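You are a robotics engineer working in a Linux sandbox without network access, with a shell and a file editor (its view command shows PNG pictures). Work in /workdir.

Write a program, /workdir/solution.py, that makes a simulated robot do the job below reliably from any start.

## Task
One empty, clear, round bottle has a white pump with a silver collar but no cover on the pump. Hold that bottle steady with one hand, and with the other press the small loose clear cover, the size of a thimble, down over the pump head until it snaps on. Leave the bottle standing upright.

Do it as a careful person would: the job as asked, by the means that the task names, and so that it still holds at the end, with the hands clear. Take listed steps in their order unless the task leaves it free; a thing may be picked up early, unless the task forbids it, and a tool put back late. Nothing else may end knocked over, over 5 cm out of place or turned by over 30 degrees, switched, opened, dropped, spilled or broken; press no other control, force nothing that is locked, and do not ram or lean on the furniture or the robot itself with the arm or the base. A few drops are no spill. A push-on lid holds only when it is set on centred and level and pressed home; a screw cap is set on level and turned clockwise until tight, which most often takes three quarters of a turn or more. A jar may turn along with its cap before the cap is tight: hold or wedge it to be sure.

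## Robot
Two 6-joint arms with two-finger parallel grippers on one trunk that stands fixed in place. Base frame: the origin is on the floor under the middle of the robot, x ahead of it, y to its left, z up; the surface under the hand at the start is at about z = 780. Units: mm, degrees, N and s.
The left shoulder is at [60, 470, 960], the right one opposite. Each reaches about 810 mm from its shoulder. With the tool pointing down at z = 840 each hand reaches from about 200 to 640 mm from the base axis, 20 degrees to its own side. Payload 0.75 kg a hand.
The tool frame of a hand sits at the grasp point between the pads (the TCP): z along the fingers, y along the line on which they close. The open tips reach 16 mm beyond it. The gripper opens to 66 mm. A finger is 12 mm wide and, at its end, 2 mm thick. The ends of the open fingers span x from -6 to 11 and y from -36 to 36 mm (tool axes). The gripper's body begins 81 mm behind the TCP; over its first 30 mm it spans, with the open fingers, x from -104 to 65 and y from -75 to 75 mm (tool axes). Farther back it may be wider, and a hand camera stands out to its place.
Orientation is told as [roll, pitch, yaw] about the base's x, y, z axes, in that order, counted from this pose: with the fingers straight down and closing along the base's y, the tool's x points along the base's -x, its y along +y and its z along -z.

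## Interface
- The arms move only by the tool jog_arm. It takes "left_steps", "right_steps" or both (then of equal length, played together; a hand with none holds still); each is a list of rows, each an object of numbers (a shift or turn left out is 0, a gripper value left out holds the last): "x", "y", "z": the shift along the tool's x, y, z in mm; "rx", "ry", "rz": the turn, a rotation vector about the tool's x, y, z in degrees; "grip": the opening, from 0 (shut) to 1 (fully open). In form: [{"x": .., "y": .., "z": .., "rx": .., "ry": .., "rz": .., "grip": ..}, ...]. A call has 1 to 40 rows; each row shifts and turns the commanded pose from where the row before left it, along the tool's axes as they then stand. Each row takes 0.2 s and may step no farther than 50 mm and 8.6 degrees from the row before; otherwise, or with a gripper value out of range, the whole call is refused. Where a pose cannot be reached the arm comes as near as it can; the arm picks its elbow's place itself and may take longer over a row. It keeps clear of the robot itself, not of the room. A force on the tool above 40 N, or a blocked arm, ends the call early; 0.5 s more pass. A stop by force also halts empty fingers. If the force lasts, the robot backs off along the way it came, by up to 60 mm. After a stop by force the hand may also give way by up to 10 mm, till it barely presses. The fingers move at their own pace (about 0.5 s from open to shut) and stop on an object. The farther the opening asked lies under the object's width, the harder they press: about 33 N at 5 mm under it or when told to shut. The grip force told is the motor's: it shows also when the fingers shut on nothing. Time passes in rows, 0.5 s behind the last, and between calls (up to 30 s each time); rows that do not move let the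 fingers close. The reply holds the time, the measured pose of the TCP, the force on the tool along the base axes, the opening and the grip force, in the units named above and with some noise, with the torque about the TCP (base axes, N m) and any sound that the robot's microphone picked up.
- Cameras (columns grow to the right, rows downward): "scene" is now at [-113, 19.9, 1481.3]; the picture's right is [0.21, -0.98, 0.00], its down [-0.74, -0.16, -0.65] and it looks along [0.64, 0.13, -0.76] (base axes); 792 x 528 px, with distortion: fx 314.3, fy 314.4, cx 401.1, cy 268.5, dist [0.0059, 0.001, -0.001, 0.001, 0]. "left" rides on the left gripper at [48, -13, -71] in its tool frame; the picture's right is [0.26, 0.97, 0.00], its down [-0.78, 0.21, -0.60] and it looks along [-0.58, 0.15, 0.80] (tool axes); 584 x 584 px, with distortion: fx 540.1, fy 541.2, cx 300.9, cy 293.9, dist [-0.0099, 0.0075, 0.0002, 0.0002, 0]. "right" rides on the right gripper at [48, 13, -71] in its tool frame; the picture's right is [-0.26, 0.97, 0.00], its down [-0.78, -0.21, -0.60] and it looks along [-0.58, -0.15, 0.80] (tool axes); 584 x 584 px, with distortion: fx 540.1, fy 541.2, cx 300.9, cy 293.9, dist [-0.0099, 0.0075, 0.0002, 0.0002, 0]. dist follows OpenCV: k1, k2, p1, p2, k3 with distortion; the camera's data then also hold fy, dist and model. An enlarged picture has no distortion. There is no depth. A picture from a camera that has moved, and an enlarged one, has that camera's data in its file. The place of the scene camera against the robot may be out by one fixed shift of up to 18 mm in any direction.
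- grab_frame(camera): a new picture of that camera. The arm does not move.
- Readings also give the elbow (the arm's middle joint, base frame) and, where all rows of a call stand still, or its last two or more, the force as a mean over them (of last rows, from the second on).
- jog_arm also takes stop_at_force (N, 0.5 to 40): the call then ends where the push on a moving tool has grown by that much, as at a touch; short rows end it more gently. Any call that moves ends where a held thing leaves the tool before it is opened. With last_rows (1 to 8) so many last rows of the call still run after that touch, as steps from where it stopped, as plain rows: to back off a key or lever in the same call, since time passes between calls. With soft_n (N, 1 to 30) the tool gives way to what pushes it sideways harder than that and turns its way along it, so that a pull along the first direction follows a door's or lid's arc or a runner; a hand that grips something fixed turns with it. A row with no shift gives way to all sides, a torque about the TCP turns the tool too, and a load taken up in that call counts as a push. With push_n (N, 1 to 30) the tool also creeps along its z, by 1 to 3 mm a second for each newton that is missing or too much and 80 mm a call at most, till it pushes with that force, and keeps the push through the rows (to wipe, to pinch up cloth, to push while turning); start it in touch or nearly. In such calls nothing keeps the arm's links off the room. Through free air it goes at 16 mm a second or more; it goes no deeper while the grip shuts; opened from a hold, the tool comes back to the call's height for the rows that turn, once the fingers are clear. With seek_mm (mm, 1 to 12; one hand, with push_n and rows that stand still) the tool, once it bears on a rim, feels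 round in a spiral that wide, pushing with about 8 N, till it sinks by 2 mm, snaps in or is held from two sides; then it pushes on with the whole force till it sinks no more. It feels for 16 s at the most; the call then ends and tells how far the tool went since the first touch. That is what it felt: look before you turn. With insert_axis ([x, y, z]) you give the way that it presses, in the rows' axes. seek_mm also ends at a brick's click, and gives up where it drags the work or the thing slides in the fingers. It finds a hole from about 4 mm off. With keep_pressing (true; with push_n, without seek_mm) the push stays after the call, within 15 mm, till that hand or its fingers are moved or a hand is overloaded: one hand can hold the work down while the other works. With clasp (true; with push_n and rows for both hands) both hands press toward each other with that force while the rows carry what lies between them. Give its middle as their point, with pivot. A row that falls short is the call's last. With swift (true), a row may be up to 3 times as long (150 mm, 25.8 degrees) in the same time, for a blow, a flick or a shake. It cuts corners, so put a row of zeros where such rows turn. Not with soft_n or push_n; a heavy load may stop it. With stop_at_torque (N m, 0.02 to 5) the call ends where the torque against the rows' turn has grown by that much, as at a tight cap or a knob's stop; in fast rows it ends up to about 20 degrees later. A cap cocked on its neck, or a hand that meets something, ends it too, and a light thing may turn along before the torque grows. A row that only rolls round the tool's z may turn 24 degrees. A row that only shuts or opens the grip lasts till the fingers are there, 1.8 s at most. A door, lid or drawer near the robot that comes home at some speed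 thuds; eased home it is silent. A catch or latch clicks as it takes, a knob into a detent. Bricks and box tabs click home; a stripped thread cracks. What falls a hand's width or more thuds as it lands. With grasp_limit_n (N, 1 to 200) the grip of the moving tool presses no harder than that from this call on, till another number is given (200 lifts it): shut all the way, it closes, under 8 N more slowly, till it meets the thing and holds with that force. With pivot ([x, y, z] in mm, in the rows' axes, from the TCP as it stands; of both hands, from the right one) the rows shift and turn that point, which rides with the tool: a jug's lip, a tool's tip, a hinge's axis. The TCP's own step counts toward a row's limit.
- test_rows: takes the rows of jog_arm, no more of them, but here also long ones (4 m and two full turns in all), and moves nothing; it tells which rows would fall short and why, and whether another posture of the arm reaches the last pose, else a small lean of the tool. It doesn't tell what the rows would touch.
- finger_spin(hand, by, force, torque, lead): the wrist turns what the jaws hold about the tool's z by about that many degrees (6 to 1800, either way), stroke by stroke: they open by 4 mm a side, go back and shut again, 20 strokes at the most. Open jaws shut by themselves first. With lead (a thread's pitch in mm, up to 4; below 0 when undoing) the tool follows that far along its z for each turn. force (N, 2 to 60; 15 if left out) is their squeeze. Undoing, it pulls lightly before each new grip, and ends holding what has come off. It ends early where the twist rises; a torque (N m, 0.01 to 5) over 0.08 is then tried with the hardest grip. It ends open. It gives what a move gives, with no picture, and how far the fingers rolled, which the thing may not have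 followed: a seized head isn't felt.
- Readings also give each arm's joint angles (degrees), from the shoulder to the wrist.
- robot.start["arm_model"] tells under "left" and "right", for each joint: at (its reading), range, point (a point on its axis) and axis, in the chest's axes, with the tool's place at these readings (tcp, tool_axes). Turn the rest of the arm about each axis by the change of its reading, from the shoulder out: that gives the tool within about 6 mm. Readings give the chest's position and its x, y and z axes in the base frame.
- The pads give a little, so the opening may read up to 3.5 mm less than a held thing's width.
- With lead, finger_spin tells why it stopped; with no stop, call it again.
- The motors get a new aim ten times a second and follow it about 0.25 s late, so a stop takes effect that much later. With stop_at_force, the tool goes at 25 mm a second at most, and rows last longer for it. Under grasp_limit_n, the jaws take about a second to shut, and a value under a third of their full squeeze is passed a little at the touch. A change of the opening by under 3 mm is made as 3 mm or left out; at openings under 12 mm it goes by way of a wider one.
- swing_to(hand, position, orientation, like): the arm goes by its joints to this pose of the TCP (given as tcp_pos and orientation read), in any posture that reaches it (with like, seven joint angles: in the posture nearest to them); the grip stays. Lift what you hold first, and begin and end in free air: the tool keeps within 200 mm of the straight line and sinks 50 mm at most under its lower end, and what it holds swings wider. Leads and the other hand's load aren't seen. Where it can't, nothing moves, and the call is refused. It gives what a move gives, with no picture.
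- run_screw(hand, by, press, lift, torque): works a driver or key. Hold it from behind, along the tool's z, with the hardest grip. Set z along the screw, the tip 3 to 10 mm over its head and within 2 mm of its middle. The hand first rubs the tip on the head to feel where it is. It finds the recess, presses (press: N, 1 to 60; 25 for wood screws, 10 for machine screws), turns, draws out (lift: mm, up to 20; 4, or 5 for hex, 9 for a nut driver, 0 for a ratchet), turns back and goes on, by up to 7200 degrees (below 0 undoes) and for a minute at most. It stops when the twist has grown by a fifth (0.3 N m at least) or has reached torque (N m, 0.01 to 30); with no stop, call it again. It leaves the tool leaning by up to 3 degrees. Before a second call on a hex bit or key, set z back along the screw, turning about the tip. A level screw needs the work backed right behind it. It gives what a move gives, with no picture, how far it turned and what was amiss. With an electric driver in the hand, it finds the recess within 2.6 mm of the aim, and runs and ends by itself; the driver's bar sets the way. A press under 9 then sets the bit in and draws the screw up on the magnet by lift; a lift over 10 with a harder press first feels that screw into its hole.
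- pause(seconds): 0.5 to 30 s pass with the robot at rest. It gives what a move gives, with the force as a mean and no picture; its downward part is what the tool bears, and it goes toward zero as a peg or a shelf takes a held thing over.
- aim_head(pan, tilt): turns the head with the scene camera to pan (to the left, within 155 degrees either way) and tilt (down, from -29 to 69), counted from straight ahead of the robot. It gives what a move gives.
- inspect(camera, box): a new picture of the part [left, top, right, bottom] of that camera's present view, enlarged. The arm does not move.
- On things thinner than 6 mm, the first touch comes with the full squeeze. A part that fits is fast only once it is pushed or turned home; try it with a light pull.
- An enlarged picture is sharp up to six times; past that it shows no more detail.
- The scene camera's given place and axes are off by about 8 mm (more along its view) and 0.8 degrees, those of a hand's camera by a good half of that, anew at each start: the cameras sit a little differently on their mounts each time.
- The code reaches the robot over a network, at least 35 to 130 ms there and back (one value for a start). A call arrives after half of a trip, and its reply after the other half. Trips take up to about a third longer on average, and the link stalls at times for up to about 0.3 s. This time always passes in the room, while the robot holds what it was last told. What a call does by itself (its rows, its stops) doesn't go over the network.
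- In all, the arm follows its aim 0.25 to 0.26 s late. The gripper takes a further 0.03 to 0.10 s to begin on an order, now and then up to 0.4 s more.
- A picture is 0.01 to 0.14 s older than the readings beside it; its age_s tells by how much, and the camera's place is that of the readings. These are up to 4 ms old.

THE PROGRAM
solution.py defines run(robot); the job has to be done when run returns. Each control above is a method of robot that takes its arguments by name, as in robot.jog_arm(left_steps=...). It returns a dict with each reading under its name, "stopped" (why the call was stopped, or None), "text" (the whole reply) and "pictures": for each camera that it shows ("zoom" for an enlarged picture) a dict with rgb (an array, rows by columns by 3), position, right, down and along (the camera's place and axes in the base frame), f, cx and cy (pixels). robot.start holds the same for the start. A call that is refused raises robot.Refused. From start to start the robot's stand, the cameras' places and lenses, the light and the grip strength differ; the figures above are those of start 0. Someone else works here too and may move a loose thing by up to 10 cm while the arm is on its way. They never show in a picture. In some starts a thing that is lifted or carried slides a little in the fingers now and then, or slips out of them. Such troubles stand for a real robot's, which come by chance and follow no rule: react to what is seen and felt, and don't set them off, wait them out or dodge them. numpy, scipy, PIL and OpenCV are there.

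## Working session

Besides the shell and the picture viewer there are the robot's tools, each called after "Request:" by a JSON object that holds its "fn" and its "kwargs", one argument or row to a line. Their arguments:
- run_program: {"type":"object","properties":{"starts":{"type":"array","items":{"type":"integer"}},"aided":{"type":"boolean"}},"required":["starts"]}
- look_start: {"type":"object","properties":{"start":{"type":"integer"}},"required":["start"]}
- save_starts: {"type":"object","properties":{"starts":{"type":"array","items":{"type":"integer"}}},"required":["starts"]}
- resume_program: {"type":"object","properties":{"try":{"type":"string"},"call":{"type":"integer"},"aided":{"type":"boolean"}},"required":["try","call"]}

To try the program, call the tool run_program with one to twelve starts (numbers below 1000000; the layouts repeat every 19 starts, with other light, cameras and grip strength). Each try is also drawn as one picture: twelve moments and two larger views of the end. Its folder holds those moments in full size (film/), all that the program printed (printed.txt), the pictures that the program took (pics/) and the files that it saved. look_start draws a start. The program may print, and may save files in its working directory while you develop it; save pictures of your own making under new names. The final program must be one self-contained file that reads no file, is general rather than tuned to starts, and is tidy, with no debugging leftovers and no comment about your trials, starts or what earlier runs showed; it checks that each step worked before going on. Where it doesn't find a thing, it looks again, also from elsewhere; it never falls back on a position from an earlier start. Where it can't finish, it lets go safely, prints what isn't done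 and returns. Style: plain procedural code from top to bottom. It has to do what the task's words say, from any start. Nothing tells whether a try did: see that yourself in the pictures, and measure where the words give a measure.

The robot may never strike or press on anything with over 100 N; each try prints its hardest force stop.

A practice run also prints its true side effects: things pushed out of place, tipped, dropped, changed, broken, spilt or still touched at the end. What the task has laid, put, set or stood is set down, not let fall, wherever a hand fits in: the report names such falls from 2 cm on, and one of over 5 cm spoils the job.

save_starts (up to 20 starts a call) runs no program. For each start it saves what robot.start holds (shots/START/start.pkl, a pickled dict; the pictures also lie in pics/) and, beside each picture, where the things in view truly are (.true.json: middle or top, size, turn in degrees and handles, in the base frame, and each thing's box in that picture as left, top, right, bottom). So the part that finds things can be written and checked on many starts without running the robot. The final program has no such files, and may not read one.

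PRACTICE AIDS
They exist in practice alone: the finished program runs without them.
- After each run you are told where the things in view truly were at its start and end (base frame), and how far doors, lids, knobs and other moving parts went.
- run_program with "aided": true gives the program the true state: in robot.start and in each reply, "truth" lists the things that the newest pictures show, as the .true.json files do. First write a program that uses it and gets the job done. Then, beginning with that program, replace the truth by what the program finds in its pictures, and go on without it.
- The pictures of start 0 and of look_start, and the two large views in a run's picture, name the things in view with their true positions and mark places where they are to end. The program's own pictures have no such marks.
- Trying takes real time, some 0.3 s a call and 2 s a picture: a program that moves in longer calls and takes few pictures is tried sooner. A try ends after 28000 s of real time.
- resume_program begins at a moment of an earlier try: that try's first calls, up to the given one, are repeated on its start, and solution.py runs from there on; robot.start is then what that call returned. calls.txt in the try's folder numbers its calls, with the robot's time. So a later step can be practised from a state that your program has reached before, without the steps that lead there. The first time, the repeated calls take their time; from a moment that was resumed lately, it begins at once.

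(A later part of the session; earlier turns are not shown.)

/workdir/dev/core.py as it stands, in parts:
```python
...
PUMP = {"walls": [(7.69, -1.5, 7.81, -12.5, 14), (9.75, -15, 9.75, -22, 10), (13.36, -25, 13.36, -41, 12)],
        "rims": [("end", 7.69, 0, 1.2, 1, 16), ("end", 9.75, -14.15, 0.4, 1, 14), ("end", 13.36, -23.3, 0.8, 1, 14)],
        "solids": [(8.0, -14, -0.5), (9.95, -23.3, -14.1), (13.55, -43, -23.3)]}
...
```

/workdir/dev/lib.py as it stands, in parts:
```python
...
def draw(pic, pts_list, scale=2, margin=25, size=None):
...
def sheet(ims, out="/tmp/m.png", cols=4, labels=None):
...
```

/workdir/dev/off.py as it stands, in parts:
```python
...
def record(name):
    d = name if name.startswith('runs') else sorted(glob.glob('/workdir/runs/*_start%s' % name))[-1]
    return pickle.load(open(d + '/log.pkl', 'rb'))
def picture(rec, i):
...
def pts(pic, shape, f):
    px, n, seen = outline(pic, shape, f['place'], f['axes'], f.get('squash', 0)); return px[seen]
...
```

```bash
cd /workdir; cat dev/p3_vision.py
```

```text
# ---------------------------------------------------------------- seeing

def project(picture, points):
    """Pixels of base-frame points."""
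    offset = points - picture["position"]
    depth = np.maximum(offset @ picture["along"], 1.0)
    x, y = offset @ picture["right"] / depth, offset @ picture["down"] / depth
    k1, k2, p1, p2 = picture.get("dist", np.zeros(4))[:4]
    rr = np.minimum(x * x + y * y, 4.0)
    gain = 1 + k1 * rr + k2 * rr * rr
    x, y = x * gain + 2 * p1 * x * y + p2 * (rr + 2 * x * x), y * gain + p1 * (rr + 2 * y * y) + 2 * p2 * x * y
    return np.stack([picture["cx"] + picture["f"] * x, picture["cy"] + picture.get("fy", picture["f"]) * y], -1)


def on_level(picture, pixel, height):
    """Where a pixel's line of sight comes to a height."""
    u, v = pixel
    for _ in range(3):
        way = picture["along"] + (picture["right"] * (u - picture["cx"]) + picture["down"] * (v - picture["cy"])) / picture["f"]
        u, v = np.add((u, v), pixel) - project(picture, picture["position"] + 100 * way)
    return picture["position"] + way * (height - picture["position"][2]) / min(way[2], -1e-3)


def round_outline(shape, eye):
    """Outline of a round thing in its own frame, seen from eye: points, tangents and which are not hidden."""
    reach, bearing = max(np.hypot(*eye[:2]), 1e-6), np.arctan2(eye[1], eye[0])
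    points, tangents = [], []
    for r0, h0, r1, h1, count in shape["walls"]:
        share = np.tile(np.linspace(0, 1, count), 2)
        radius, height = r0 + (r1 - r0) * share, h0 + (h1 - h0) * share
        turn = bearing + np.arccos(np.minimum(radius / reach, 1.0)) * np.repeat([-1, 1], count)
        radial = np.column_stack([np.cos(turn), np.sin(turn), 0 * turn])
        points.append(np.outer(height, UP) + radius[:, None] * radial)
        tangents.append((h1 - h0) * UP + (r1 - r0) * radial)
    for half, radius, height, fillet, facing, count in shape["rims"]:
        far = half == "far" or (half == "end" and (eye[2] - height) * facing > 0)
        turn = bearing + np.linspace(-1.2, 1.2, count) + np.pi * far
        radial = np.column_stack([np.cos(turn), np.sin(turn), 0 * turn])
        core = (height - facing * fillet) * UP + (radius - fillet) * radial
        tangents.append(np.cross(UP, radial))
        outward = unit(np.cross(tangents[-1], core - eye))
        points.append(core + fillet * facing * outward * np.sign(outward[:, 2:]))
    points, tangents = np.vstack(points), np.vstack(tangents)
    sight = points[:, None] + np.linspace(0, 30, 16)[None, :, None] * unit(eye - points)[:, None]
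    out, level = np.hypot(sight[..., 0], sight[..., 1]), sight[..., 2]
    seen = np.ones(len(points), bool)
    for radius, bottom, top in shape["solids"]:
        seen &= ~np.any((out < radius - 0.4) & (level > bottom + 0.2) & (level < top - 0.2), 1)
    return points, tangents, seen


def outline(picture, shape, place, axes, squash=0.0):
    """Pixels and normals of a thing's outline, and which are not hidden. Squash narrows it along its own y."""
    frame = axes * [1, 1 - squash, 1]
    if "edges" in shape:
        points = np.vstack([np.linspace(a, b, count) for a, b, count in shape["edges"]])
        tangents = np.vstack([np.tile(np.subtract(b, a), (count, 1)) for a, b, count in shape["edges"]])
        seen = np.ones(len(points), bool)
    else:
        points, tangents, seen = round_outline(shape, np.linalg.solve(frame, picture["position"] - place))
    pixels = project(picture, place + points @ frame.T)
    along = unit(project(picture, place + (points + 0.05 * unit(tangents)) @ frame.T) - pixels + 1e-12)
    return pixels, along[:, ::-1] * [1, -1], seen


def in_view(picture, pixels):
    return np.all((pixels > 3) & (pixels < np.array(picture["rgb"].shape[1::-1]) - 4), -1)


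def edge_field(rgb, blur, floor=2.0):
    """Edge direction (as a doubled angle) times a strength that levels off above floor."""
    soft = cv2.GaussianBlur(rgb.astype(np.float32), (0, 0), blur)
    gx, gy = cv2.Sobel(soft, -1, 1, 0) / 8, cv2.Sobel(soft, -1, 0, 1) / 8
    xx, xy, yy = (gx * gx).sum(-1), (gx * gy).sum(-1), (gy * gy).sum(-1)
    norm = xx + yy + floor * floor
    return (xx - yy) / norm, 2 * xy / norm


def match(field, pixels, normals, reach):
    """Mean agreement of an outline with the edges, for every pixel shift up to reach."""
    size = 2 * reach + 1
    total = np.zeros((size, size), np.float32)
    rows, columns = field[0].shape
    for (u, v), (nu, nv) in zip(np.round(pixels).astype(int) - reach, normals.tolist()):
        u0, v0, u1, v1 = max(u, 0), max(v, 0), min(u + size, columns), min(v + size, rows)
        if u1 > u0 and v1 > v0:
            part = np.s_[v0:v1, u0:u1]
            total[v0 - v:v1 - v, u0 - u:u1 - u] += (nu * nu - nv * nv) * field[0][part] + 2 * nu * nv * field[1][part]
    return total / len(pixels)


def search(picture, shape, guess, reach_mm, leans, blur=1.3):
    """Poses within reach_mm of a guess, leaning about its own x and y by one of leans; best agreement with the edges first."""
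    field = edge_field(picture["rgb"], blur)
    sight = guess["place"] - picture["position"]
    spread = reach_mm / np.linalg.norm(sight)
    reach, steps = int(spread * picture["f"]), int(np.ceil(spread / 0.02))
    found = []
    for lean in leans:
        axes = guess["axes"] @ Rotation.from_rotvec([*lean, 0], degrees=True).as_matrix()
        for scale in np.exp(0.02 * np.arange(-steps, steps + 1)):
            place = picture["position"] + scale * sight
            pixels, normals, seen = outline(picture, shape, place, axes, guess.get("squash", 0.0))
            score = match(field, pixels[seen], normals[seen], reach)
            v, u = np.unravel_index(score.argmax(), score.shape)
            shift = ((u - reach) * picture["right"] + (v - reach) * picture["down"]) / picture["f"]
            found.append(dict(guess, place=place + shift * scale * (sight @ picture["along"]), axes=axes, score=score[v, u]))
    return sorted(found, key=lambda thing: -thing["score"])


def scan(picture, shape, height, axes, tile=24):
    """The places in the whole picture, at one height, where the outline agrees best with the edges; best first."""
    field = edge_field(picture["rgb"], 1.0)
    found = []
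    for v in range(tile, picture["rgb"].shape[0] + tile, 2 * tile):
        for u in range(tile, picture["rgb"].shape[1] + tile, 2 * tile):
            middle = on_level(picture, (u, v), height)
            if np.linalg.norm(middle[:2]) < 1000:
                pixels, normals, seen = outline(picture, shape, middle, axes)
                score = match(field, pixels[seen], normals[seen], tile)
                dv, du = np.unravel_index(score.argmax(), score.shape)
                found.append((score.max(), on_level(picture, (u + du - tile, v + dv - tile), height)))
    best = []
    for score, place in sorted(found, key=lambda item: -item[0]):
        if len(best) < 6 and all(np.linalg.norm(place - other) > 20 for _, other in best):
            best.append((score, place))
    return best


def find_edges(image, pixels, normals, span):
    """Offset along each normal to the nearest clear edge, and that edge's weight."""
    steps = np.arange(-span - 1.5, span + 1.75, 0.5)
    values = 0.0
    for slide in range(-2, 3):
        at = pixels[:, None] + normals[:, None] * steps[None, :, None] + slide * normals[:, None, ::-1] * [-1, 1]
        values = values + cv2.remap(image, at.astype(np.float32), None, cv2.INTER_LINEAR, borderMode=cv2.BORDER_REPLICATE) / 5
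    slope = np.linalg.norm(values[:, 2:] - values[:, :-2], axis=-1)
    peak = (slope[:, 1:-1] >= slope[:, :-2]) & (slope[:, 1:-1] > slope[:, 2:])
    merit = peak * np.sqrt(slope[:, 1:-1]) * np.exp(-0.5 * (steps[2:-2] / (0.7 * span)) ** 2)
    k, i = merit.argmax(1), np.arange(len(pixels))
    a, b, c = slope[i, k], slope[i, k + 1], slope[i, k + 2]
    offset = steps[k + 2] + 0.25 * (a - c) / np.minimum(a - 2 * b + c, -1e-6)
    found = merit.max(1) > 0
    return found * offset, found * b * b / (b * b + 9.0)


def refine(picture, shape, guess, sigmas=(30, 3, 1e-4), spans=(6, 5, 4, 3, 3, 2, 2, 2)):
    """Fit a thing to the edges; sigmas bound its shift, turn and squash. Quality is the share of its outline on edges."""
    image = cv2.GaussianBlur(picture["rgb"].astype(np.float32), (0, 0), 0.8)
    nudges = np.diag([0.02] * 6 + [1e-3])
    prior = np.diag(1 / np.repeat(sigmas, (3, 3, 1)) ** 2)
    state = np.zeros(7)

    def moved(by):
        turn = Rotation.from_rotvec(by[3:6], degrees=True).as_matrix()
        return guess["place"] + by[:3], guess["axes"] @ turn, guess.get("squash", 0.0) + by[6]

    for span in spans:
        pixels, normals, seen = outline(picture, shape, *moved(state))
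        seen = seen & in_view(picture, pixels)
        if seen.sum() < 30:
            return dict(guess, quality=0.0)
        offsets, weights = find_edges(image, pixels[seen], normals[seen], span)
        shifts = [(outline(picture, shape, *moved(state + nudge))[0] - pixels) / nudge.sum() for nudge in nudges]
        jacobian = np.sum(np.array(shifts) * normals, -1).T[seen]
        weights = weights * (np.abs(jacobian[:, :6]).max(1) < 50)
        step = np.zeros(7)
        for _ in range(5):
            trust = weights / (1 + ((offsets - jacobian @ step) / (0.25 * span)) ** 2)
            step = np.linalg.solve(jacobian.T * trust @ jacobian + prior, jacobian.T @ (trust * offsets) - prior @ state)
        state = state + step
    place, axes, squash = moved(state)
    quality = np.mean(weights * (np.abs(offsets - jacobian @ step) < 0.8))
    return dict(guess, place=place, axes=axes, squash=squash, quality=quality)


def locate(picture, shape, guess, reach_mm, sigmas=(30, 3, 1e-4), leans=UPRIGHT):
    """Find a thing within reach_mm of a guess, and fit it."""
    if reach_mm > 10:
        guess = dict(guess, place=search(picture, shape, guess, reach_mm, leans[::2])[0]["place"])
    starts = search(picture, shape, guess, min(reach_mm, 10), leans)[:6]
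    return max((refine(picture, shape, start, sigmas) for start in starts), key=lambda fit: fit["quality"])


def cover_depth(picture, pump):
    """How far below the pump's top the rim of a cover on it lies. None if there is no cover."""
    field = edge_field(picture["rgb"], 1.0)
    depths = np.arange(10, 26, 0.1)
    scores = [match(field, *outline(picture, CROWN, pump["place"] - depth * pump["axes"][:, 2], pump["axes"])[:2], 0).max()
              for depth in depths]
    return depths[np.argmax(scores)] if max(scores) > 0.55 else None


def find_mount(rig, hand, picture):
    """Where a camera sits in its tool's frame, as the open fingers in its picture tell."""
    place, axes = pose(rig, hand)
    rough = search(picture, FINGERS, {"place": place, "axes": axes}, 20, UPRIGHT, 2.0)[0]
    fingers = refine(picture, FINGERS, rough, (30, 1.5, 1e-4), (10, 8, 5, 3, 2, 2))
    return axes.T @ (picture["position"] - fingers["place"])


def look(rig, hand):
    """A picture from a hand's camera, placed by the tool's measured pose."""
    place, axes = pose(rig, hand)
    picture = rig["robot"].grab_frame(camera=hand)["pictures"][hand]
    return dict(picture, position=place + axes @ rig["mount"][hand])


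def into_tool(thing, tool):
    return dict(thing, place=tool[1].T @ (thing["place"] - tool[0]), axes=tool[1].T @ thing["axes"])


def out_of_tool(thing, tool):
    return dict(thing, place=tool[0] + tool[1] @ thing["place"], axes=tool[1] @ thing["axes"])
```

```bash
cd /workdir; cat dev/p4_job.py; cat dev/wrap.py; cat dev/off.py
```

```text
# ---------------------------------------------------------------- finding things on the table

def zoom_on(rig, point):
    """An enlarged scene picture round a point."""
    way = point - rig["robot"].start["pictures"]["scene"]["position"]
    pan, tilt = np.degrees([np.arctan2(way[1], way[0]), np.arctan2(-way[2], np.hypot(*way[:2]))])
    rig["now"] = rig["robot"].aim_head(pan=float(pan), tilt=float(min(tilt, 68)))
    picture = rig["robot"].grab_frame(camera="scene")["pictures"]["scene"]
    middle, half = project(picture, point), picture["f"] * np.array([0.36, 0.24])
    box = np.clip([middle - half, middle + half], 0, picture["rgb"].shape[1::-1])
    return rig["robot"].inspect(camera="scene", box=box.astype(int).ravel().tolist())["pictures"]["zoom"]


def view_of(rig, camera, point):
    """A picture of the table round a point, from the head or from a hand held above it."""
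    if camera == "scene":
        return zoom_on(rig, point + 40 * UP)
    command(rig, camera, np.array([point[0] - 170, point[1] + 50 * SIDE[camera], CLEAR_HEIGHT]), DOWN)
    return look(rig, camera)


def rate(picture, shape, score, place):
    """How sure a place found by scan is, from 0 to 1."""
    return (score + refine(picture, shape, {"place": place, "axes": np.eye(3)}, (5, 1, 1e-4), (2, 2, 2))["quality"]) / 2


def find_bottle(rig):
    """The top of the bare pump, or None."""
    for camera in ("scene", "left"):
        for point in LOOKOUTS:
            picture = view_of(rig, camera, point)
            found = [(rate(picture, BOTTLE, *item), item[1]) for item in scan(picture, PUMP, TABLE + PUMP_HEIGHT, np.eye(3))]
            merit, top = max(found, key=lambda item: item[0], default=(0, None))
            if merit > 0.68:
                return top
    return None


def find_cover(rig, top):
    """The place where the loose cover stands, or None."""
    for camera in ("scene", "right"):
        for point in LOOKOUTS:
            picture = view_of(rig, camera, point)
            behind_pump = on_level(picture, project(picture, top - 20 * UP), TABLE)
            found = [(rate(picture, COVER, *item), item[1]) for item in scan(picture, COVER, TABLE, np.eye(3))
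                     if np.linalg.norm(item[1] - behind_pump) > 50]
            merit, spot = max(found, key=lambda item: item[0], default=(0, None))
            if merit > 0.72:
                return spot
    return None


# ---------------------------------------------------------------- the job

def close_in(rig, hand, shape, thing, grasp, height, stages):
    """Bring the open pads round a standing thing at a height on its axis, looking before each stage. None if it is not seen."""
    for reach, away, above in stages + [(6, None, None)]:
        thing = locate(look(rig, hand), shape, thing, reach, leans=SIDEWAYS)
        if thing["quality"] < 0.62:
            return None
        level = turn_between(UP, thing["axes"][:, 2])
        if away is not None:
            steer(rig, hand, thing["place"] + level @ ((height + above) * UP + away * behind(grasp) - grasp @ PADS), level @ grasp)
    return thing


def squash_at(rig):
    """By what share the right fingers narrow the cover."""
    return float(np.clip((21.1 - gap(rig, "right")) / 21.6, 0, 0.2))


def has_cover(rig):
    return 15 < gap(rig, "right") < 24


def pick_cover(rig, spot, heading):
    """Take the standing cover in the right hand. Its pose in the tool's frame, or None."""
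    grasp = tool_axes(heading, 48)
    command(rig, "right", spot + 100 * behind(grasp) + 70 * UP, grasp)
    cover = close_in(rig, "right", COVER, {"place": spot, "axes": yaw(heading)}, grasp, 19, [(60, 45, 31), (12, 15, 14), (8, 0, 0)])
    if cover is None:
        return None
    trim(rig, "right", PADS, cover["place"] + 19 * cover["axes"][:, 2], 1.0, 2.0)
    set_grip(rig, "right", 0.0)
    cover = locate(look(rig, "right"), COVER, dict(cover, squash=squash_at(rig)), 4, (30, 3, 0.02))
    if not has_cover(rig) or cover["quality"] < 0.62:
        return None
    place, axes = rig["picked_at"] = pose(rig, "right")
    steer(rig, "right", place + 25 * UP, axes)
    return into_tool(cover, (place, axes))


def stand_by(rig, top):
    """Carry the cover up, and then to a place short of the pump from which the right camera sees it."""
    place, axes = pose(rig, "right")
    grasp = tool_axes(bearing("right", top), 48)
    goal = top + 120 * behind(grasp) + 45 * UP - grasp @ rig["held"]["place"]
    if place[2] < goal[2] - 20:
        command(rig, "right", np.r_[place[:2], goal[2]], axes)
    command(rig, "right", goal, grasp)


def hold_bottle(rig, top, heading):
    """Take the bottle in the left hand where it stands. The top of its pump, or None."""
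    grasp = tool_axes(heading, 3)
    command(rig, "left", top + 140 * behind(grasp) + 20 * UP, tool_axes(heading + 8, 20))
    command(rig, "left", top + 110 * behind(grasp) - 55 * UP, grasp)
    bottle = close_in(rig, "left", BOTTLE, {"place": top, "axes": yaw(heading)}, grasp, -74, [(60, 45, 0), (12, 12, 0), (8, 0, 0)])
    if bottle is None:
        return None
    trim(rig, "left", PADS, bottle["place"] - 74 * bottle["axes"][:, 2], 1.2, 5.0)
    set_grip(rig, "left", 0.0)
    return bottle["place"] if 30 < gap(rig, "left") < 40 else None


def see_held(rig, picture, held):
    """The cover's pose in the tool's frame, renewed if it has slid in the fingers."""
    guess = dict(out_of_tool(held, pose(rig, "right")), squash=squash_at(rig))
    still = refine(picture, NEAR_COVER, guess, (0.2, 0.5, 0.01), (2, 2))
    moved = locate(picture, NEAR_COVER, guess, 14, (30, 4, 0.01), FORE_AND_AFT)
    return into_tool(moved, pose(rig, "right")) if moved["quality"] > still["quality"] + 0.1 else held


def set_cover(rig, top):
    """Lower the held cover over the pump head and let go. The pump's pose, or None."""
    stand_by(rig, top)
    back = behind(pose(rig, "right")[1])
    pump = {"place": top, "axes": yaw(bearing("right", top))}
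    for reach, away, above in ((70, 35, 13), (14, 0, 10)):
        picture = look(rig, "right")
        pump = locate(picture, PUMP, pump, reach, leans=SIDEWAYS)
        if not has_cover(rig) or pump["quality"] < 0.62:
            return None
        held = rig["held"] = see_held(rig, picture, rig["held"])
        axes = pose(rig, "right")[1]
        axes = turn_between(axes @ held["axes"][:, 2], pump["axes"][:, 2]) @ axes
        steer(rig, "right", pump["place"] + above * pump["axes"][:, 2] + away * back - axes @ held["place"], axes)
    height = above
    for attempt in range(16):
        picture = look(rig, "right")
        if not has_cover(rig):
            return None
        pump = locate(picture, PUMP, pump, 3, (30, 2 if height > 0 else 0.2, 1e-4))
        held = rig["held"] = see_held(rig, picture, rig["held"])
        offset = pump["axes"].T @ (out_of_tool(held, pose(rig, "right"))["place"] - pump["place"])
        aside, height = np.hypot(*offset[:2]), offset[2]
        if height < -18:
            break
        if height < -2:
            goal, tries = max(height - 9, -21), 2
        elif height > 5 or aside > 0.7 + attempt / 20:
            goal, tries = 3, 4
        else:
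            goal, tries = -4, 1
        trim(rig, "right", held["place"], pump["place"] + goal * pump["axes"][:, 2], tries=tries)
    if height > -8:
        return None
    set_grip(rig, "right", 0.6)
    return pump


def lift_clear(rig, crown, axes):
    """Raise the right fingertips well above the cover's crown."""
    for _ in range(4):
        steer(rig, "right", crown + 20 * UP - axes @ FINGERTIP, axes)
        place, tool = pose(rig, "right")
        if (place + tool @ FINGERTIP)[2] > crown[2] + 9:
            break


def press_cover(rig, pump, depth):
    """Press on the cover's crown with the shut right fingertips, ever harder, until it snaps."""
    axis, axes = pump["axes"][:, 2], pose(rig, "right")[1]
    crown = pump["place"] + (COVER_HEIGHT - depth) * axis
    lift_clear(rig, crown, axes)
    set_grip(rig, "right", 0.0)
    trim(rig, "right", FINGERTIP, crown + 4 * axis, 0.8, tries=6)
    trim(rig, "right", FINGERTIP, crown - axis, tries=1)
    rest = rig["aim"]["right"]
    for _ in range(12):
        if not bear_down(rig, "right", 4) or rig["snap"] or rig["now"]["right_force"][2] > MOST_PUSH:
            break
    command(rig, "right", *rest, 10.0)
    lift_clear(rig, crown, axes)
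    set_grip(rig, "right", 0.6)


def see_seat(rig, pump):
    """The pump's pose, and the depth of the cover on it or None."""
    picture = look(rig, "right")
    seen = locate(picture, PUMP, pump, 8, (30, 0.5, 1e-4))
    return (seen, cover_depth(picture, seen)) if seen["quality"] > 0.5 else (pump, None)


def let_go(rig, hand):
    set_grip(rig, hand, 1.0)
    withdraw(rig, hand)


def put_back(rig):
    """Stand the held cover where it was picked up."""
    place, axes = rig["picked_at"]
    command(rig, "right", place + (PUMP_HEIGHT + 40) * UP, axes)
    command(rig, "right", place + 25 * UP, axes)
    steer(rig, "right", place + UP, axes)


def do_job(rig):
    """What is left undone, or None."""
    for turn in (0, 10, -5, 20, 5, 15):
        let_go(rig, "left")
        if not has_cover(rig):
            let_go(rig, "right")
            top = find_bottle(rig)
            spot = None if top is None else find_cover(rig, top)
            if spot is None:
                return "the %s was not found, so the cover is not on" % ("bottle" if top is None else "cover")
            rig["held"] = pick_cover(rig, spot, bearing("right", spot) - 35 + turn)
            if rig["held"] is None:
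                set_grip(rig, "right", 1.0)
                continue
            stand_by(rig, top)
        top = find_bottle(rig)
        if top is None:
            return "the bottle was not found, so the cover is not on"
        held_top = hold_bottle(rig, top, bearing("left", top) + 15 + turn)
        pump = None if held_top is None else set_cover(rig, (top + held_top) / 2)
        if pump is None:
            stand_by(rig, top)
            continue
        pump, depth = see_seat(rig, pump)
        for _ in range(3):
            if depth is None:
                break
            press_cover(rig, pump, depth)
            pump, depth = see_seat(rig, pump)
            if depth is not None and (rig["snap"] or depth > SNAPPED_DEPTH):
                let_go(rig, "left")
                return None if see_seat(rig, pump)[1] else "the bottle was not seen standing after it was let go"
        if depth is not None:
            return "the cover sits on the pump but has not snapped on"
    return "the cover could not be set on the pump"


def run(robot):
    start = robot.start
    rig = {"robot": robot, "now": start, "snap": False, "model": {}, "aim": {}, "mount": {}}
    for hand in SIDE:
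        rig["model"][hand] = dict(start["arm_model"][hand], chest=start["chest position"])
        rig["aim"][hand] = pose(rig, hand)
        rig["mount"][hand] = find_mount(rig, hand, start["pictures"][hand])
    undone = do_job(rig)
    let_go(rig, "left")
    if has_cover(rig):
        put_back(rig)
    let_go(rig, "right")
    print("Not done: " + undone if undone else "Done: the cover is on and the bottle stands.")


# ================================================================ diagnostics (development only)
import pickle, sys, traceback
TRUE = {}
RECORD = {"calls": [], "pics": [], "fits": []}
NAMES = {id(v): k for k, v in list(globals().items()) if isinstance(v, dict) and ("walls" in v or "edges" in v)}
TRACE = open("trace.txt", "w")
_print = print
def print(*a):
    _print(*a); _print(*a, file=TRACE, flush=True)
def trace(*a):
    _print(*a, file=TRACE, flush=True)
def note(*a):
    trace("   ", *a)
def true_off():
    return (yaw(-42) @ (TRUE["cap"] - TRUE["pump"] - 93.7 * UP)).round(1) if "cap" in TRUE else None
def caller(skip=()):
    f, names = sys._getframe(2), []
    while f and len(names) < 4 and f.f_code.co_name not in ("_run", "run"):
        if not f.f_code.co_name.startswith("_") and f.f_code.co_name not in ("call", "<listcomp>", "<genexpr>"): names.append(f.f_code.co_name)
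        f = f.f_back
    return "/".join(names[::-1])
def _truth(r):
    for name, key in (("overcap", "cap"), ("treatment pump", "pump")):
        for t in r.get("truth") or []:
            if t["name"] == name and abs(t["centre"][1] + 50) < 260:
                c = np.array(t["centre"], float)
                if key not in TRUE or np.abs(c - TRUE[key]).max() > 3 or abs(t["tilt"] - TRUE[key + "_tilt"]) > 3:
                    trace("  TRUTH", key, t["centre"], "tilt", t["tilt"])
                if key in TRUE and np.abs(c - TRUE[key]).max() > 12 and c[2] < (800 if key == "cap" else 2000):
                    print("  MOVED", key, TRUE[key], "->", c, "tilt", t["tilt"], "call", len(RECORD["calls"]) + 1)
                TRUE[key], TRUE[key + "_tilt"] = c, t["tilt"]
class Proxy:
    def __init__(self, robot):
        self._r, self.start, self.Refused = robot, robot.start, robot.Refused
        _truth(robot.start)
    def __getattr__(self, name):
        def call(**k):
            r = getattr(self._r, name)(**k)
            _truth(r)
            who = caller()
            RECORD["calls"].append((name, who, k, {a: b for a, b in r.items() if a not in ("pictures", "truth")}, dict(RIG.get("aim", {}))))
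            extra = [l for l in r["text"].split("\n") if l.startswith("heard")]
            if r["stopped"] or extra:
                (trace if extra == ["heard: snap"] and not r["stopped"] else print)("  CALL", len(RECORD["calls"]), who, "STOP", r["stopped"], extra)
            for cam, pic in (r.get("pictures") or {}).items():
                pic["index"] = len(RECORD["pics"])
                RECORD["pics"].append(dict({a: b for a, b in pic.items() if a != "rgb"}, png=cv2.imencode(".png", pic["rgb"])[1], cam=cam, who=who, true=dict(TRUE), call=len(RECORD["calls"]),
                                           pose=pose(RIG, cam) if cam in ("left", "right") else None, gap=gap(RIG, cam) if cam in ("left", "right") else None))
            return r
        return call
RIG = {}
_pose = pose
def pose(rig, hand):
    global RIG
    RIG = rig
    return _pose(rig, hand)
_locate0 = locate
def _locate(picture, shape, guess, *a, **k):
    f = _locate0(picture, shape, guess, *a, **k)
    RECORD["fits"].append((picture.get("index"), NAMES.get(id(shape)), guess, a, k, f))
    if picture.get("index") is not None: RECORD["pics"][picture["index"]].update(used=picture["position"])
    trace("  pic %s %s %s: %s lean %s sq %.3f score %.2f q %.2f" % (picture.get("index"), caller(), NAMES.get(id(shape)), f["place"].round(1), np.degrees(f["axes"][:2, 2]).round(1), f["squash"], f["score"], f["quality"]))
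    return f
locate = _locate
_trim0 = trim
def _trim(rig, hand, point, goal, *a, **k):
    n = len(RECORD["calls"]); p, R = pose(rig, hand); before = goal - p - R @ point
    out = _trim0(rig, hand, point, goal, *a, **k)
    p, R = pose(rig, hand)
    trace("      trim", before.round(1), "->", (goal - p - R @ point).round(1), "in", len(RECORD["calls"]) - n, "call", len(RECORD["calls"]))
    return out
trim = _trim
_steer0 = steer
def _steer(rig, hand, place, axes, *a, **k):
    out = _steer0(rig, hand, place, axes, *a, **k)
    p, R = pose(rig, hand)
    trace("      steer miss", (place - p).round(1), Rotation.from_matrix(axes @ R.T).as_rotvec(degrees=True).round(1), "call", len(RECORD["calls"]))
    return out
steer = _steer
def _logged(name, show):
    f0 = globals()[name]
    def _f(*a, **k):
        out = f0(*a, **k); show(out, *a); return out
    globals()[name] = _f
def _show_held(out, rig, picture, held):
    if out is not held:
        d = held["axes"].T @ (out["place"] - held["place"]); ang = angle_between(out["axes"][:, 2], held["axes"][:, 2])
        (print if np.linalg.norm(d) > 0.9 or ang > 3 else trace)("SLID", d.round(1), round(ang, 1), "pic", picture["index"])
    last = [f for f in RECORD["fits"] if f[1] == "PUMP"][-1][5]
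    note("off", (last["axes"].T @ (out_of_tool(out, pose(rig, "right"))["place"] - last["place"])).round(1), "true", true_off(), "gap", gap(rig, "right"))
_logged("see_held", _show_held)
_logged("see_seat", lambda out, *a: note("seat", out[1], true_off()))
_logged("rate", lambda out, p, sh, score, place: out > 0.55 and note("rate", NAMES[id(sh)], "%.2f %.2f" % (out, score), place.round(0)))
_logged("bear_down", lambda out, rig, *a: note("press", rig["now"]["right_force"], rig["now"]["right_tcp_pos"]))
_logged("press_cover", lambda out, rig, *a: print("pressed", sum("bear_down" in c[1] for c in RECORD["calls"]), rig["snap"]))
for _n in ("pick_cover", "hold_bottle", "set_cover", "find_cover", "find_bottle"):
    _logged(_n, lambda out, *a, n=_n: print(n, "FAILED call", len(RECORD["calls"])) if out is None else note(n, "ok", out["place"].round(1) if isinstance(out, dict) else out.round(1), gap(RIG, "left"), gap(RIG, "right")))
_run0 = run
def run(robot):
    np.set_printoptions(suppress=True, linewidth=200)
    try:
        _run0(Proxy(robot))
    except Exception:
        print(traceback.format_exc())
    finally:
        RECORD["mount"], RECORD["model"] = RIG.get("mount"), RIG.get("model")
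        pickle.dump(RECORD, open("log.pkl", "wb"))
        print("END", TRUE.get("cap"), TRUE.get("cap_tilt"), TRUE.get("pump"), TRUE.get("pump_tilt"), "calls", len(RECORD["calls"]), "pics", len(RECORD["pics"]))
import sys, pickle, glob; sys.path.insert(0, '/workdir/dev')
from core import *
from tools import draw, sheet
import tools; tools.np = np; tools.cv2 = cv2
np.set_printoptions(suppress=True, linewidth=200, precision=2)
def camera_axes(p): return np.column_stack([p['right'], p['down'], p['along']])
def record(name):
    d = name if name.startswith('runs') else sorted(glob.glob('/workdir/runs/*_start%s' % name))[-1]
    return pickle.load(open(d + '/log.pkl', 'rb'))
def picture(rec, i):
    p = dict(rec['pics'][i]); p['rgb'] = cv2.imdecode(p['png'], 1)
    if p['cam'] in ('left', 'right'):
        m = rec['mount'][p['cam']]
        if isinstance(m, dict):
            axes = camera_axes(p) @ m['axes'].T; place = p['position'] - axes @ m['given']
            p.update(position=place + axes @ m['true'], tool=(place, axes))
        else: p.update(position=p['pose'][0] + p['pose'][1] @ m, tool=p['pose'])
    return p
def pts(pic, shape, f):
    px, n, seen = outline(pic, shape, f['place'], f['axes'], f.get('squash', 0)); return px[seen]
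def gamma(pic, g=0.6):
    return dict(pic, rgb=(255 * (pic['rgb'] / 255.) ** g).astype(np.uint8))
```

```bash
cd /workdir; cat runs/014_start14/trace.txt | tail -45; echo ------; cat runs/014_start22/trace.txt | head -90; cat dev/tools.py
```

```text
SLID [-0.1  0.   0.3] 1.5 pic 28
    off [ -0.3  -0.  -22.1] true [  0.7  -0.7 -21.7] gap 21.3
  TRUTH cap [501.0, -70.0, 925.0] tilt 0
    set_cover ok [504.2 -77.6 937.5] 35.1 39.3
  pic 29 do_job/see_seat PUMP: [504.4 -77.8 937.5] lean [ 4.3 -4.7] sq 0.000 score 0.71 q 0.86
    seat 22.199999999999957 [  0.    0.  -21.7]
      steer miss [ 2.2  3.3 11.4] [ 1.  -1.1 -0.1] call 86
      steer miss [0.5 1.7 0. ] [ 0.2 -0.2 -0.2] call 87
      trim [  0.2   0.2 -19.4] -> [-0.5 -0.3 -0.2] in 4 call 92
      trim [-0.9  0.1 -5.2] -> [ 1.3 -0.1 -2.1] in 1 call 93
    press [-2.8, -2.9, 7.6] [502.9, -81.6, 960.3]
    press [-8.2, -7.5, 8.3] [503.4, -81.5, 959.8]
    press [-9.7, -8.2, 11.1] [503.7, -81.5, 959.7]
    press [1.8, 0.5, 20.2] [503.9, -81.7, 959.3]
  CALL 98 press_cover/bear_down/command/jog STOP None ['heard: snap']
    press [1.7, -0.2, 25.3] [504.3, -81.6, 958.6]
      steer miss [-0.6  0.7  3.7] [ 0.4 -0.4  0.1] call 100
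pressed 5 True
  pic 30 do_job/see_seat PUMP: [498.  -78.8 949.6] lean [ 4.2 -4.6] sq 0.000 score 0.28 q 0.66
    seat None [  0.    0.  -22.7]
    rate BOTTLE 0.79 0.79 [502. -74. 933.]
    find_bottle ok [502.1 -74.4 933. ] 66.0 66.0
    rate COVER 0.59 0.61 [642.  60. 780.]
    rate COVER 0.58 0.57 [502. -81. 780.]
    rate COVER 0.61 0.54 [563. -71. 780.]
    rate COVER 0.60 0.43 [561.  58. 780.]
    rate COVER 0.60 0.57 [531. -77. 780.]
    rate COVER 0.56 0.67 [596.  49. 780.]
    rate COVER 0.58 0.54 [547. -81. 780.]
    rate COVER 0.56 0.50 [519. -93. 780.]
    rate COVER 0.62 0.57 [556. -90. 780.]
    rate COVER 0.58 0.51 [566. -71. 780.]
    rate COVER 0.58 0.59 [521. -72. 780.]
    rate COVER 0.56 0.55 [541. -72. 780.]
    rate COVER 0.59 0.60 [ 571. -454.  780.]
    rate COVER 0.60 0.52 [ 801. -570.  780.]
    rate COVER 0.58 0.59 [552. -84. 780.]
    rate COVER 0.58 0.56 [502. -86. 780.]
    rate COVER 0.55 0.66 [709. -56. 780.]
    rate COVER 0.58 0.64 [ 533. -462.  780.]
    rate COVER 0.61 0.62 [ 570. -579.  780.]
    rate COVER 0.59 0.60 [ 418. -263.  780.]
find_cover FAILED call 133
Not done: the cover was not found, so the cover is not on
END [502. -69. 923.] 0 [502. -69. 853.] 0 calls 137 pics 45
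------
  TRUTH cap [390.0, -100.0, 794.0] tilt 0
  TRUTH pump [550.0, -70.0, 853.0] tilt 0
    rate BOTTLE 0.79 0.82 [559. -66. 933.]
    find_bottle ok [559.  -66.4 933. ] 66.0 66.0
    rate COVER 0.92 0.91 [395. -97. 780.]
    rate COVER 0.60 0.62 [664.  66. 780.]
    rate COVER 0.61 0.56 [610. -81. 780.]
    rate COVER 0.60 0.54 [627. -64. 780.]
    find_cover ok [395.  -97.3 780. ] 66.0 66.0
  pic 4 do_job/pick_cover/close_in COVER: [370.6 -85.5 776.3] lean [3.1 0.1] sq -0.000 score 0.88 q 0.92
      steer miss [1.5 4.3 3.3] [ 0.4  0.2 -0.2] call 13
  pic 5 do_job/pick_cover/close_in COVER: [373.9 -86.8 777.8] lean [ 2.9 -0.5] sq -0.000 score 0.92 q 0.93
      steer miss [-0.7  0.5 -0.1] [ 0.1 -0.1  0.1] call 15
  pic 6 do_job/pick_cover/close_in COVER: [375.3 -88.8 778.5] lean [ 2.9 -0.6] sq -0.000 score 0.89 q 0.93
      steer miss [-0.1  0.3 -1.1] [ 0.2 -0.2  0.2] call 17
  pic 7 do_job/pick_cover/close_in COVER: [375.9 -89.9 778.8] lean [ 2.8 -0.6] sq -0.000 score 0.79 q 0.93
      trim [ 0.5 -0.8 -0.8] -> [ 0.5 -0.8 -0.8] in 0 call 18
  pic 8 do_job/pick_cover COVER: [375.5 -87.7 778.9] lean [ 2.7 -0.6] sq 0.045 score 0.92 q 0.93
  TRUTH cap [389.0, -98.0, 816.0] tilt 0
      steer miss [0.2 0.3 1.4] [ 0.2  0.  -0.1] call 21
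    pick_cover ok [16.1 -0.3 17.5] 66.0 20.1
  TRUTH cap [384.0, -100.0, 974.0] tilt 3
  TRUTH cap [467.0, -148.0, 978.0] tilt 2
    rate BOTTLE 0.80 0.82 [559. -66. 933.]
    find_bottle ok [559.  -66.4 933. ] 66.0 19.8
  pic 11 do_job/hold_bottle/close_in BOTTLE: [543.6 -70.4 924.9] lean [0.2 0.5] sq 0.000 score 0.64 q 0.88
      steer miss [-0.6 -0.1 -0.1] [0.3 0.3 0.2] call 30
  pic 12 do_job/hold_bottle/close_in BOTTLE: [544.6 -70.1 926.5] lean [1.  0.3] sq 0.000 score 0.67 q 0.81
      steer miss [ 0.  -1.3  1.8] [ 0.   0.3 -0.3] call 32
  pic 13 do_job/hold_bottle/close_in BOTTLE: [544.7 -70.5 927.7] lean [1.4 0.1] sq -0.000 score 0.67 q 0.77
      steer miss [-0.2  0.2 -1.1] [ 0.  -0.3 -0.1] call 34
  pic 14 do_job/hold_bottle/close_in BOTTLE: [544.4 -70.5 928.5] lean [1.4 0.1] sq -0.000 score 0.59 q 0.72
      trim [-0.5  0.3 -0.3] -> [-0.5  0.3 -0.3] in 0 call 35
    hold_bottle ok [544.4 -70.5 928.5] 35.4 19.8
  TRUTH cap [462.0, -150.0, 973.0] tilt 3
  pic 15 do_job/set_cover PUMP: [610.9   5.2 870.9] lean [-2.2  1.7] sq 0.000 score 0.62 q 0.61
set_cover FAILED call 38
  TRUTH cap [465.0, -148.0, 979.0] tilt 2
    rate BOTTLE 0.84 0.86 [560. -65. 933.]
    find_bottle ok [560.2 -64.9 933. ] 66.0 19.8
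  pic 18 do_job/hold_bottle/close_in BOTTLE: [541.6 -69.5 924.8] lean [1.5 0.6] sq 0.000 score 0.61 q 0.93
      steer miss [ 1.  -2.1  1.1] [ 0.1  0.5 -0.2] call 50
  pic 19 do_job/hold_bottle/close_in BOTTLE: [543.1 -69.4 925.5] lean [1.1 0.7] sq -0.000 score 0.71 q 0.90
      steer miss [-0.5 -0.2  2. ] [ 0.1 -0.1 -0.1] call 52
  pic 20 do_job/hold_bottle/close_in BOTTLE: [543.8 -69.2 927.3] lean [1.4 0.6] sq -0.000 score 0.55 q 0.84
      steer miss [-0.3 -0.  -0.3] [ 0.2  0.1 -0.1] call 54
  pic 21 do_job/hold_bottle/close_in BOTTLE: [544.1 -69.6 928.1] lean [1.5 0.5] sq -0.000 score 0.66 q 0.74
      trim [-0.2 -0.3  0.5] -> [-0.2 -0.3  0.5] in 0 call 55
    hold_bottle ok [544.1 -69.6 928.1] 35.1 19.8
  TRUTH cap [463.0, -149.0, 975.0] tilt 3
  pic 22 do_job/set_cover PUMP: [615.4   8.6 868.4] lean [-0.8 -0.6] sq 0.000 score 0.75 q 0.61
set_cover FAILED call 58
  TRUTH cap [466.0, -147.0, 983.0] tilt 2
    rate BOTTLE 0.80 0.83 [561. -63. 933.]
    find_bottle ok [561.4 -63.4 933. ] 66.0 19.8
  pic 25 do_job/hold_bottle/close_in BOTTLE: [545.  -65.7 924.3] lean [0.8 0.3] sq 0.000 score 0.62 q 0.77
      steer miss [-4.9 -1.2 -1.4] [0.6 0.3 0.2] call 70
  pic 26 do_job/hold_bottle/close_in BOTTLE: [546.6 -65.6 925.8] lean [1.1 0.2] sq -0.000 score 0.65 q 0.85
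      steer miss [ 0.8 -0.4  1.4] [-0.1 -0.3 -0.2] call 72
  pic 27 do_job/hold_bottle/close_in BOTTLE: [546.6 -65.9 927.1] lean [ 1.5 -0.1] sq -0.000 score 0.69 q 0.81
      steer miss [ 1.4 -0.1  1. ] [ 0.   0.3 -0.1] call 74
  pic 28 do_job/hold_bottle/close_in BOTTLE: [546.5 -66.3 927.7] lean [ 1.6 -0.1] sq -0.000 score 0.59 q 0.76
      trim [ 1.1 -0.4  1.6] -> [ 1.1 -0.4  1.6] in 0 call 75
    hold_bottle ok [546.5 -66.3 927.7] 36.0 19.8
  TRUTH cap [465.0, -147.0, 979.0] tilt 2
  pic 29 do_job/set_cover PUMP: [547.6 -57.8 944.6] lean [-1.6  0.4] sq -0.000 score 0.64 q 0.82
  pic 29 do_job/set_cover/see_held NEAR_COVER: [ 461.2 -142.   971. ] lean [ 0.6 -0.4] sq 0.055 score 0.59 q 0.67
    off [-118.9  -11.2   28.3] true [-120.3   -2.1   32.3] gap 19.8
  TRUTH cap [521.0, -88.0, 961.0] tilt 1
      steer miss [1.6 2.2 3.6] [ 0.3 -0.4 -0.1] call 79
  pic 30 do_job/set_cover PUMP: [549.9 -58.7 941.6] lean [-1.8  0. ] sq -0.000 score 0.92 q 0.97
  pic 30 do_job/set_cover/see_held NEAR_COVER: [517.5 -82.5 953.8] lean [-0.6 -0.1] sq 0.054 score 0.62 q 0.68
    off [-38.9   1.7  13.4] true [-39.2   4.3  14.3] gap 19.8
  TRUTH cap [553.0, -65.0, 959.0] tilt 1
      steer miss [-1.   0.4 -0.2] [ 0.1 -0.1 -0. ] call 81
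  pic 31 do_job/set_cover PUMP: [551.  -59.8 940.3] lean [-2.2 -0. ] sq -0.000 score 0.66 q 0.94
  pic 31 do_job/set_cover/see_held NEAR_COVER: [549.8 -59.4 951.6] lean [-1.2 -0.6] sq 0.054 score 0.57 q 0.68
    off [ 0.4  0.5 11.5] true [ 0.   0.  12.3] gap 19.8
  TRUTH cap [554.0, -65.0, 951.0] tilt 1
      trim [ 0.3 -0.7 -8.5] -> [-0.4 -0.1  1. ] in 4 call 86
  pic 32 do_job/set_cover PUMP: [551.  -59.8 940.1] lean [-2.1 -0.1] sq 0.000 score 0.75 q 0.95
  pic 32 do_job/set_cover/see_held NEAR_COVER: [550.4 -60.1 942. ] lean [-0.3  0. ] sq 0.006 score 0.57 q 0.68
SLID [-0.9  0.3 -0.3] 1.0 pic 32
    off [-0.6  0.1  1.9] true [-0.7  0.7  2.3] gap 20.7
  TRUTH cap [554.0, -65.0, 943.0] tilt 1
      trim [ 0.8  0.3 -5.9] -> [0.6 0.1 0.2] in 1 call 88
  pic 33 do_job/set_cover PUMP: [550.9 -59.9 940. ] lean [-2.2 -0.2] sq -0.000 score 0.84 q 0.94
  pic 33 do_job/set_cover/see_held NEAR_COVER: [560.6 -52.3 934.1] lean [0.6 1.3] sq 0.008 score 0.63 q 0.58
    off [-0.4  0.4 -4.1] true [ 0.   0.  -3.7] gap 20.7
  TRUTH cap [555.0, -66.0, 934.0] tilt 1
import json, glob, os
from PIL import Image
def load(path):
    pic = json.load(open(path[:-4] + ".json"))
    pic = {k: (np.array(v, float) if isinstance(v, list) else v) for k, v in pic.items()}
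    pic["rgb"] = np.array(Image.open(path).convert("RGB"))
    return pic
def draw(pic, pts_list, scale=2, margin=25, size=None):
    allp = np.vstack([p for p, c in pts_list])
    H, W = pic["rgb"].shape[:2]
    x0, y0 = np.maximum(allp.min(0) - margin, 0).astype(int); x1, y1 = np.minimum(allp.max(0) + margin, [W, H]).astype(int)
    if x1 - x0 < 10 or y1 - y0 < 10: x0, y0, x1, y1 = 0, 0, W, H
    if size: scale = size / max(x1 - x0, y1 - y0)
    im = cv2.resize(np.ascontiguousarray(pic["rgb"][y0:y1, x0:x1]), None, fx=scale, fy=scale, interpolation=cv2.INTER_CUBIC)
    for pts, col in pts_list:
        for p in pts:
            c = ((p - [x0, y0] + 0.5) * scale - 0.5) * 16
            cv2.circle(im, (int(c[0]), int(c[1])), 16, col, -1, cv2.LINE_AA, 4)
    return im
def sheet(ims, out="/tmp/m.png", cols=4, labels=None):
    w = max(i.shape[1] for i in ims); h = max(i.shape[0] for i in ims)
    S = np.zeros((h * ((len(ims) + cols - 1) // cols), w * cols, 3), np.uint8)
    for k, im in enumerate(ims):
        y, x = k // cols * h, k % cols * w
        S[y:y + im.shape[0], x:x + im.shape[1]] = im
        if labels: cv2.putText(S, str(labels[k]), (x + 2, y + 12), 0, 0.4, (255, 255, 0), 1, cv2.LINE_AA)
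    Image.fromarray(S).save(out)
```

```bash
cd /workdir; cat > /tmp/a.py <<'E'
import sys; sys.path.insert(0,'/workdir/dev')
from off import *
ims=[]
rec=record('runs/014_start14')
for i in (29,30):
    p=picture(rec,i); f=[x for x in rec['fits'] if x[0]==i][0]
    ims.append(draw(dict(p), [(pts(p,PUMP,f[5]),(255,0,0)),(pts(p,PUMP,f[2]),(0,255,0)),(np.array([[0,0],[583,583]]),(0,0,0))],scale=1,margin=0))
rec=record('runs/014_start22')
for i in (15,22,29,30):
    p=picture(rec,i); f=[x for x in rec['fits'] if x[0]==i][0]
    ims.append(draw(dict(p), [(pts(p,PUMP,f[5]),(255,0,0)),(pts(p,PUMP,f[2]),(0,255,0)),(np.array([[0,0],[583,583]]),(0,0,0))],scale=1,margin=0))
sheet(ims,cols=3)
E
python3 /tmp/a.py
```

```text
(no output)
```

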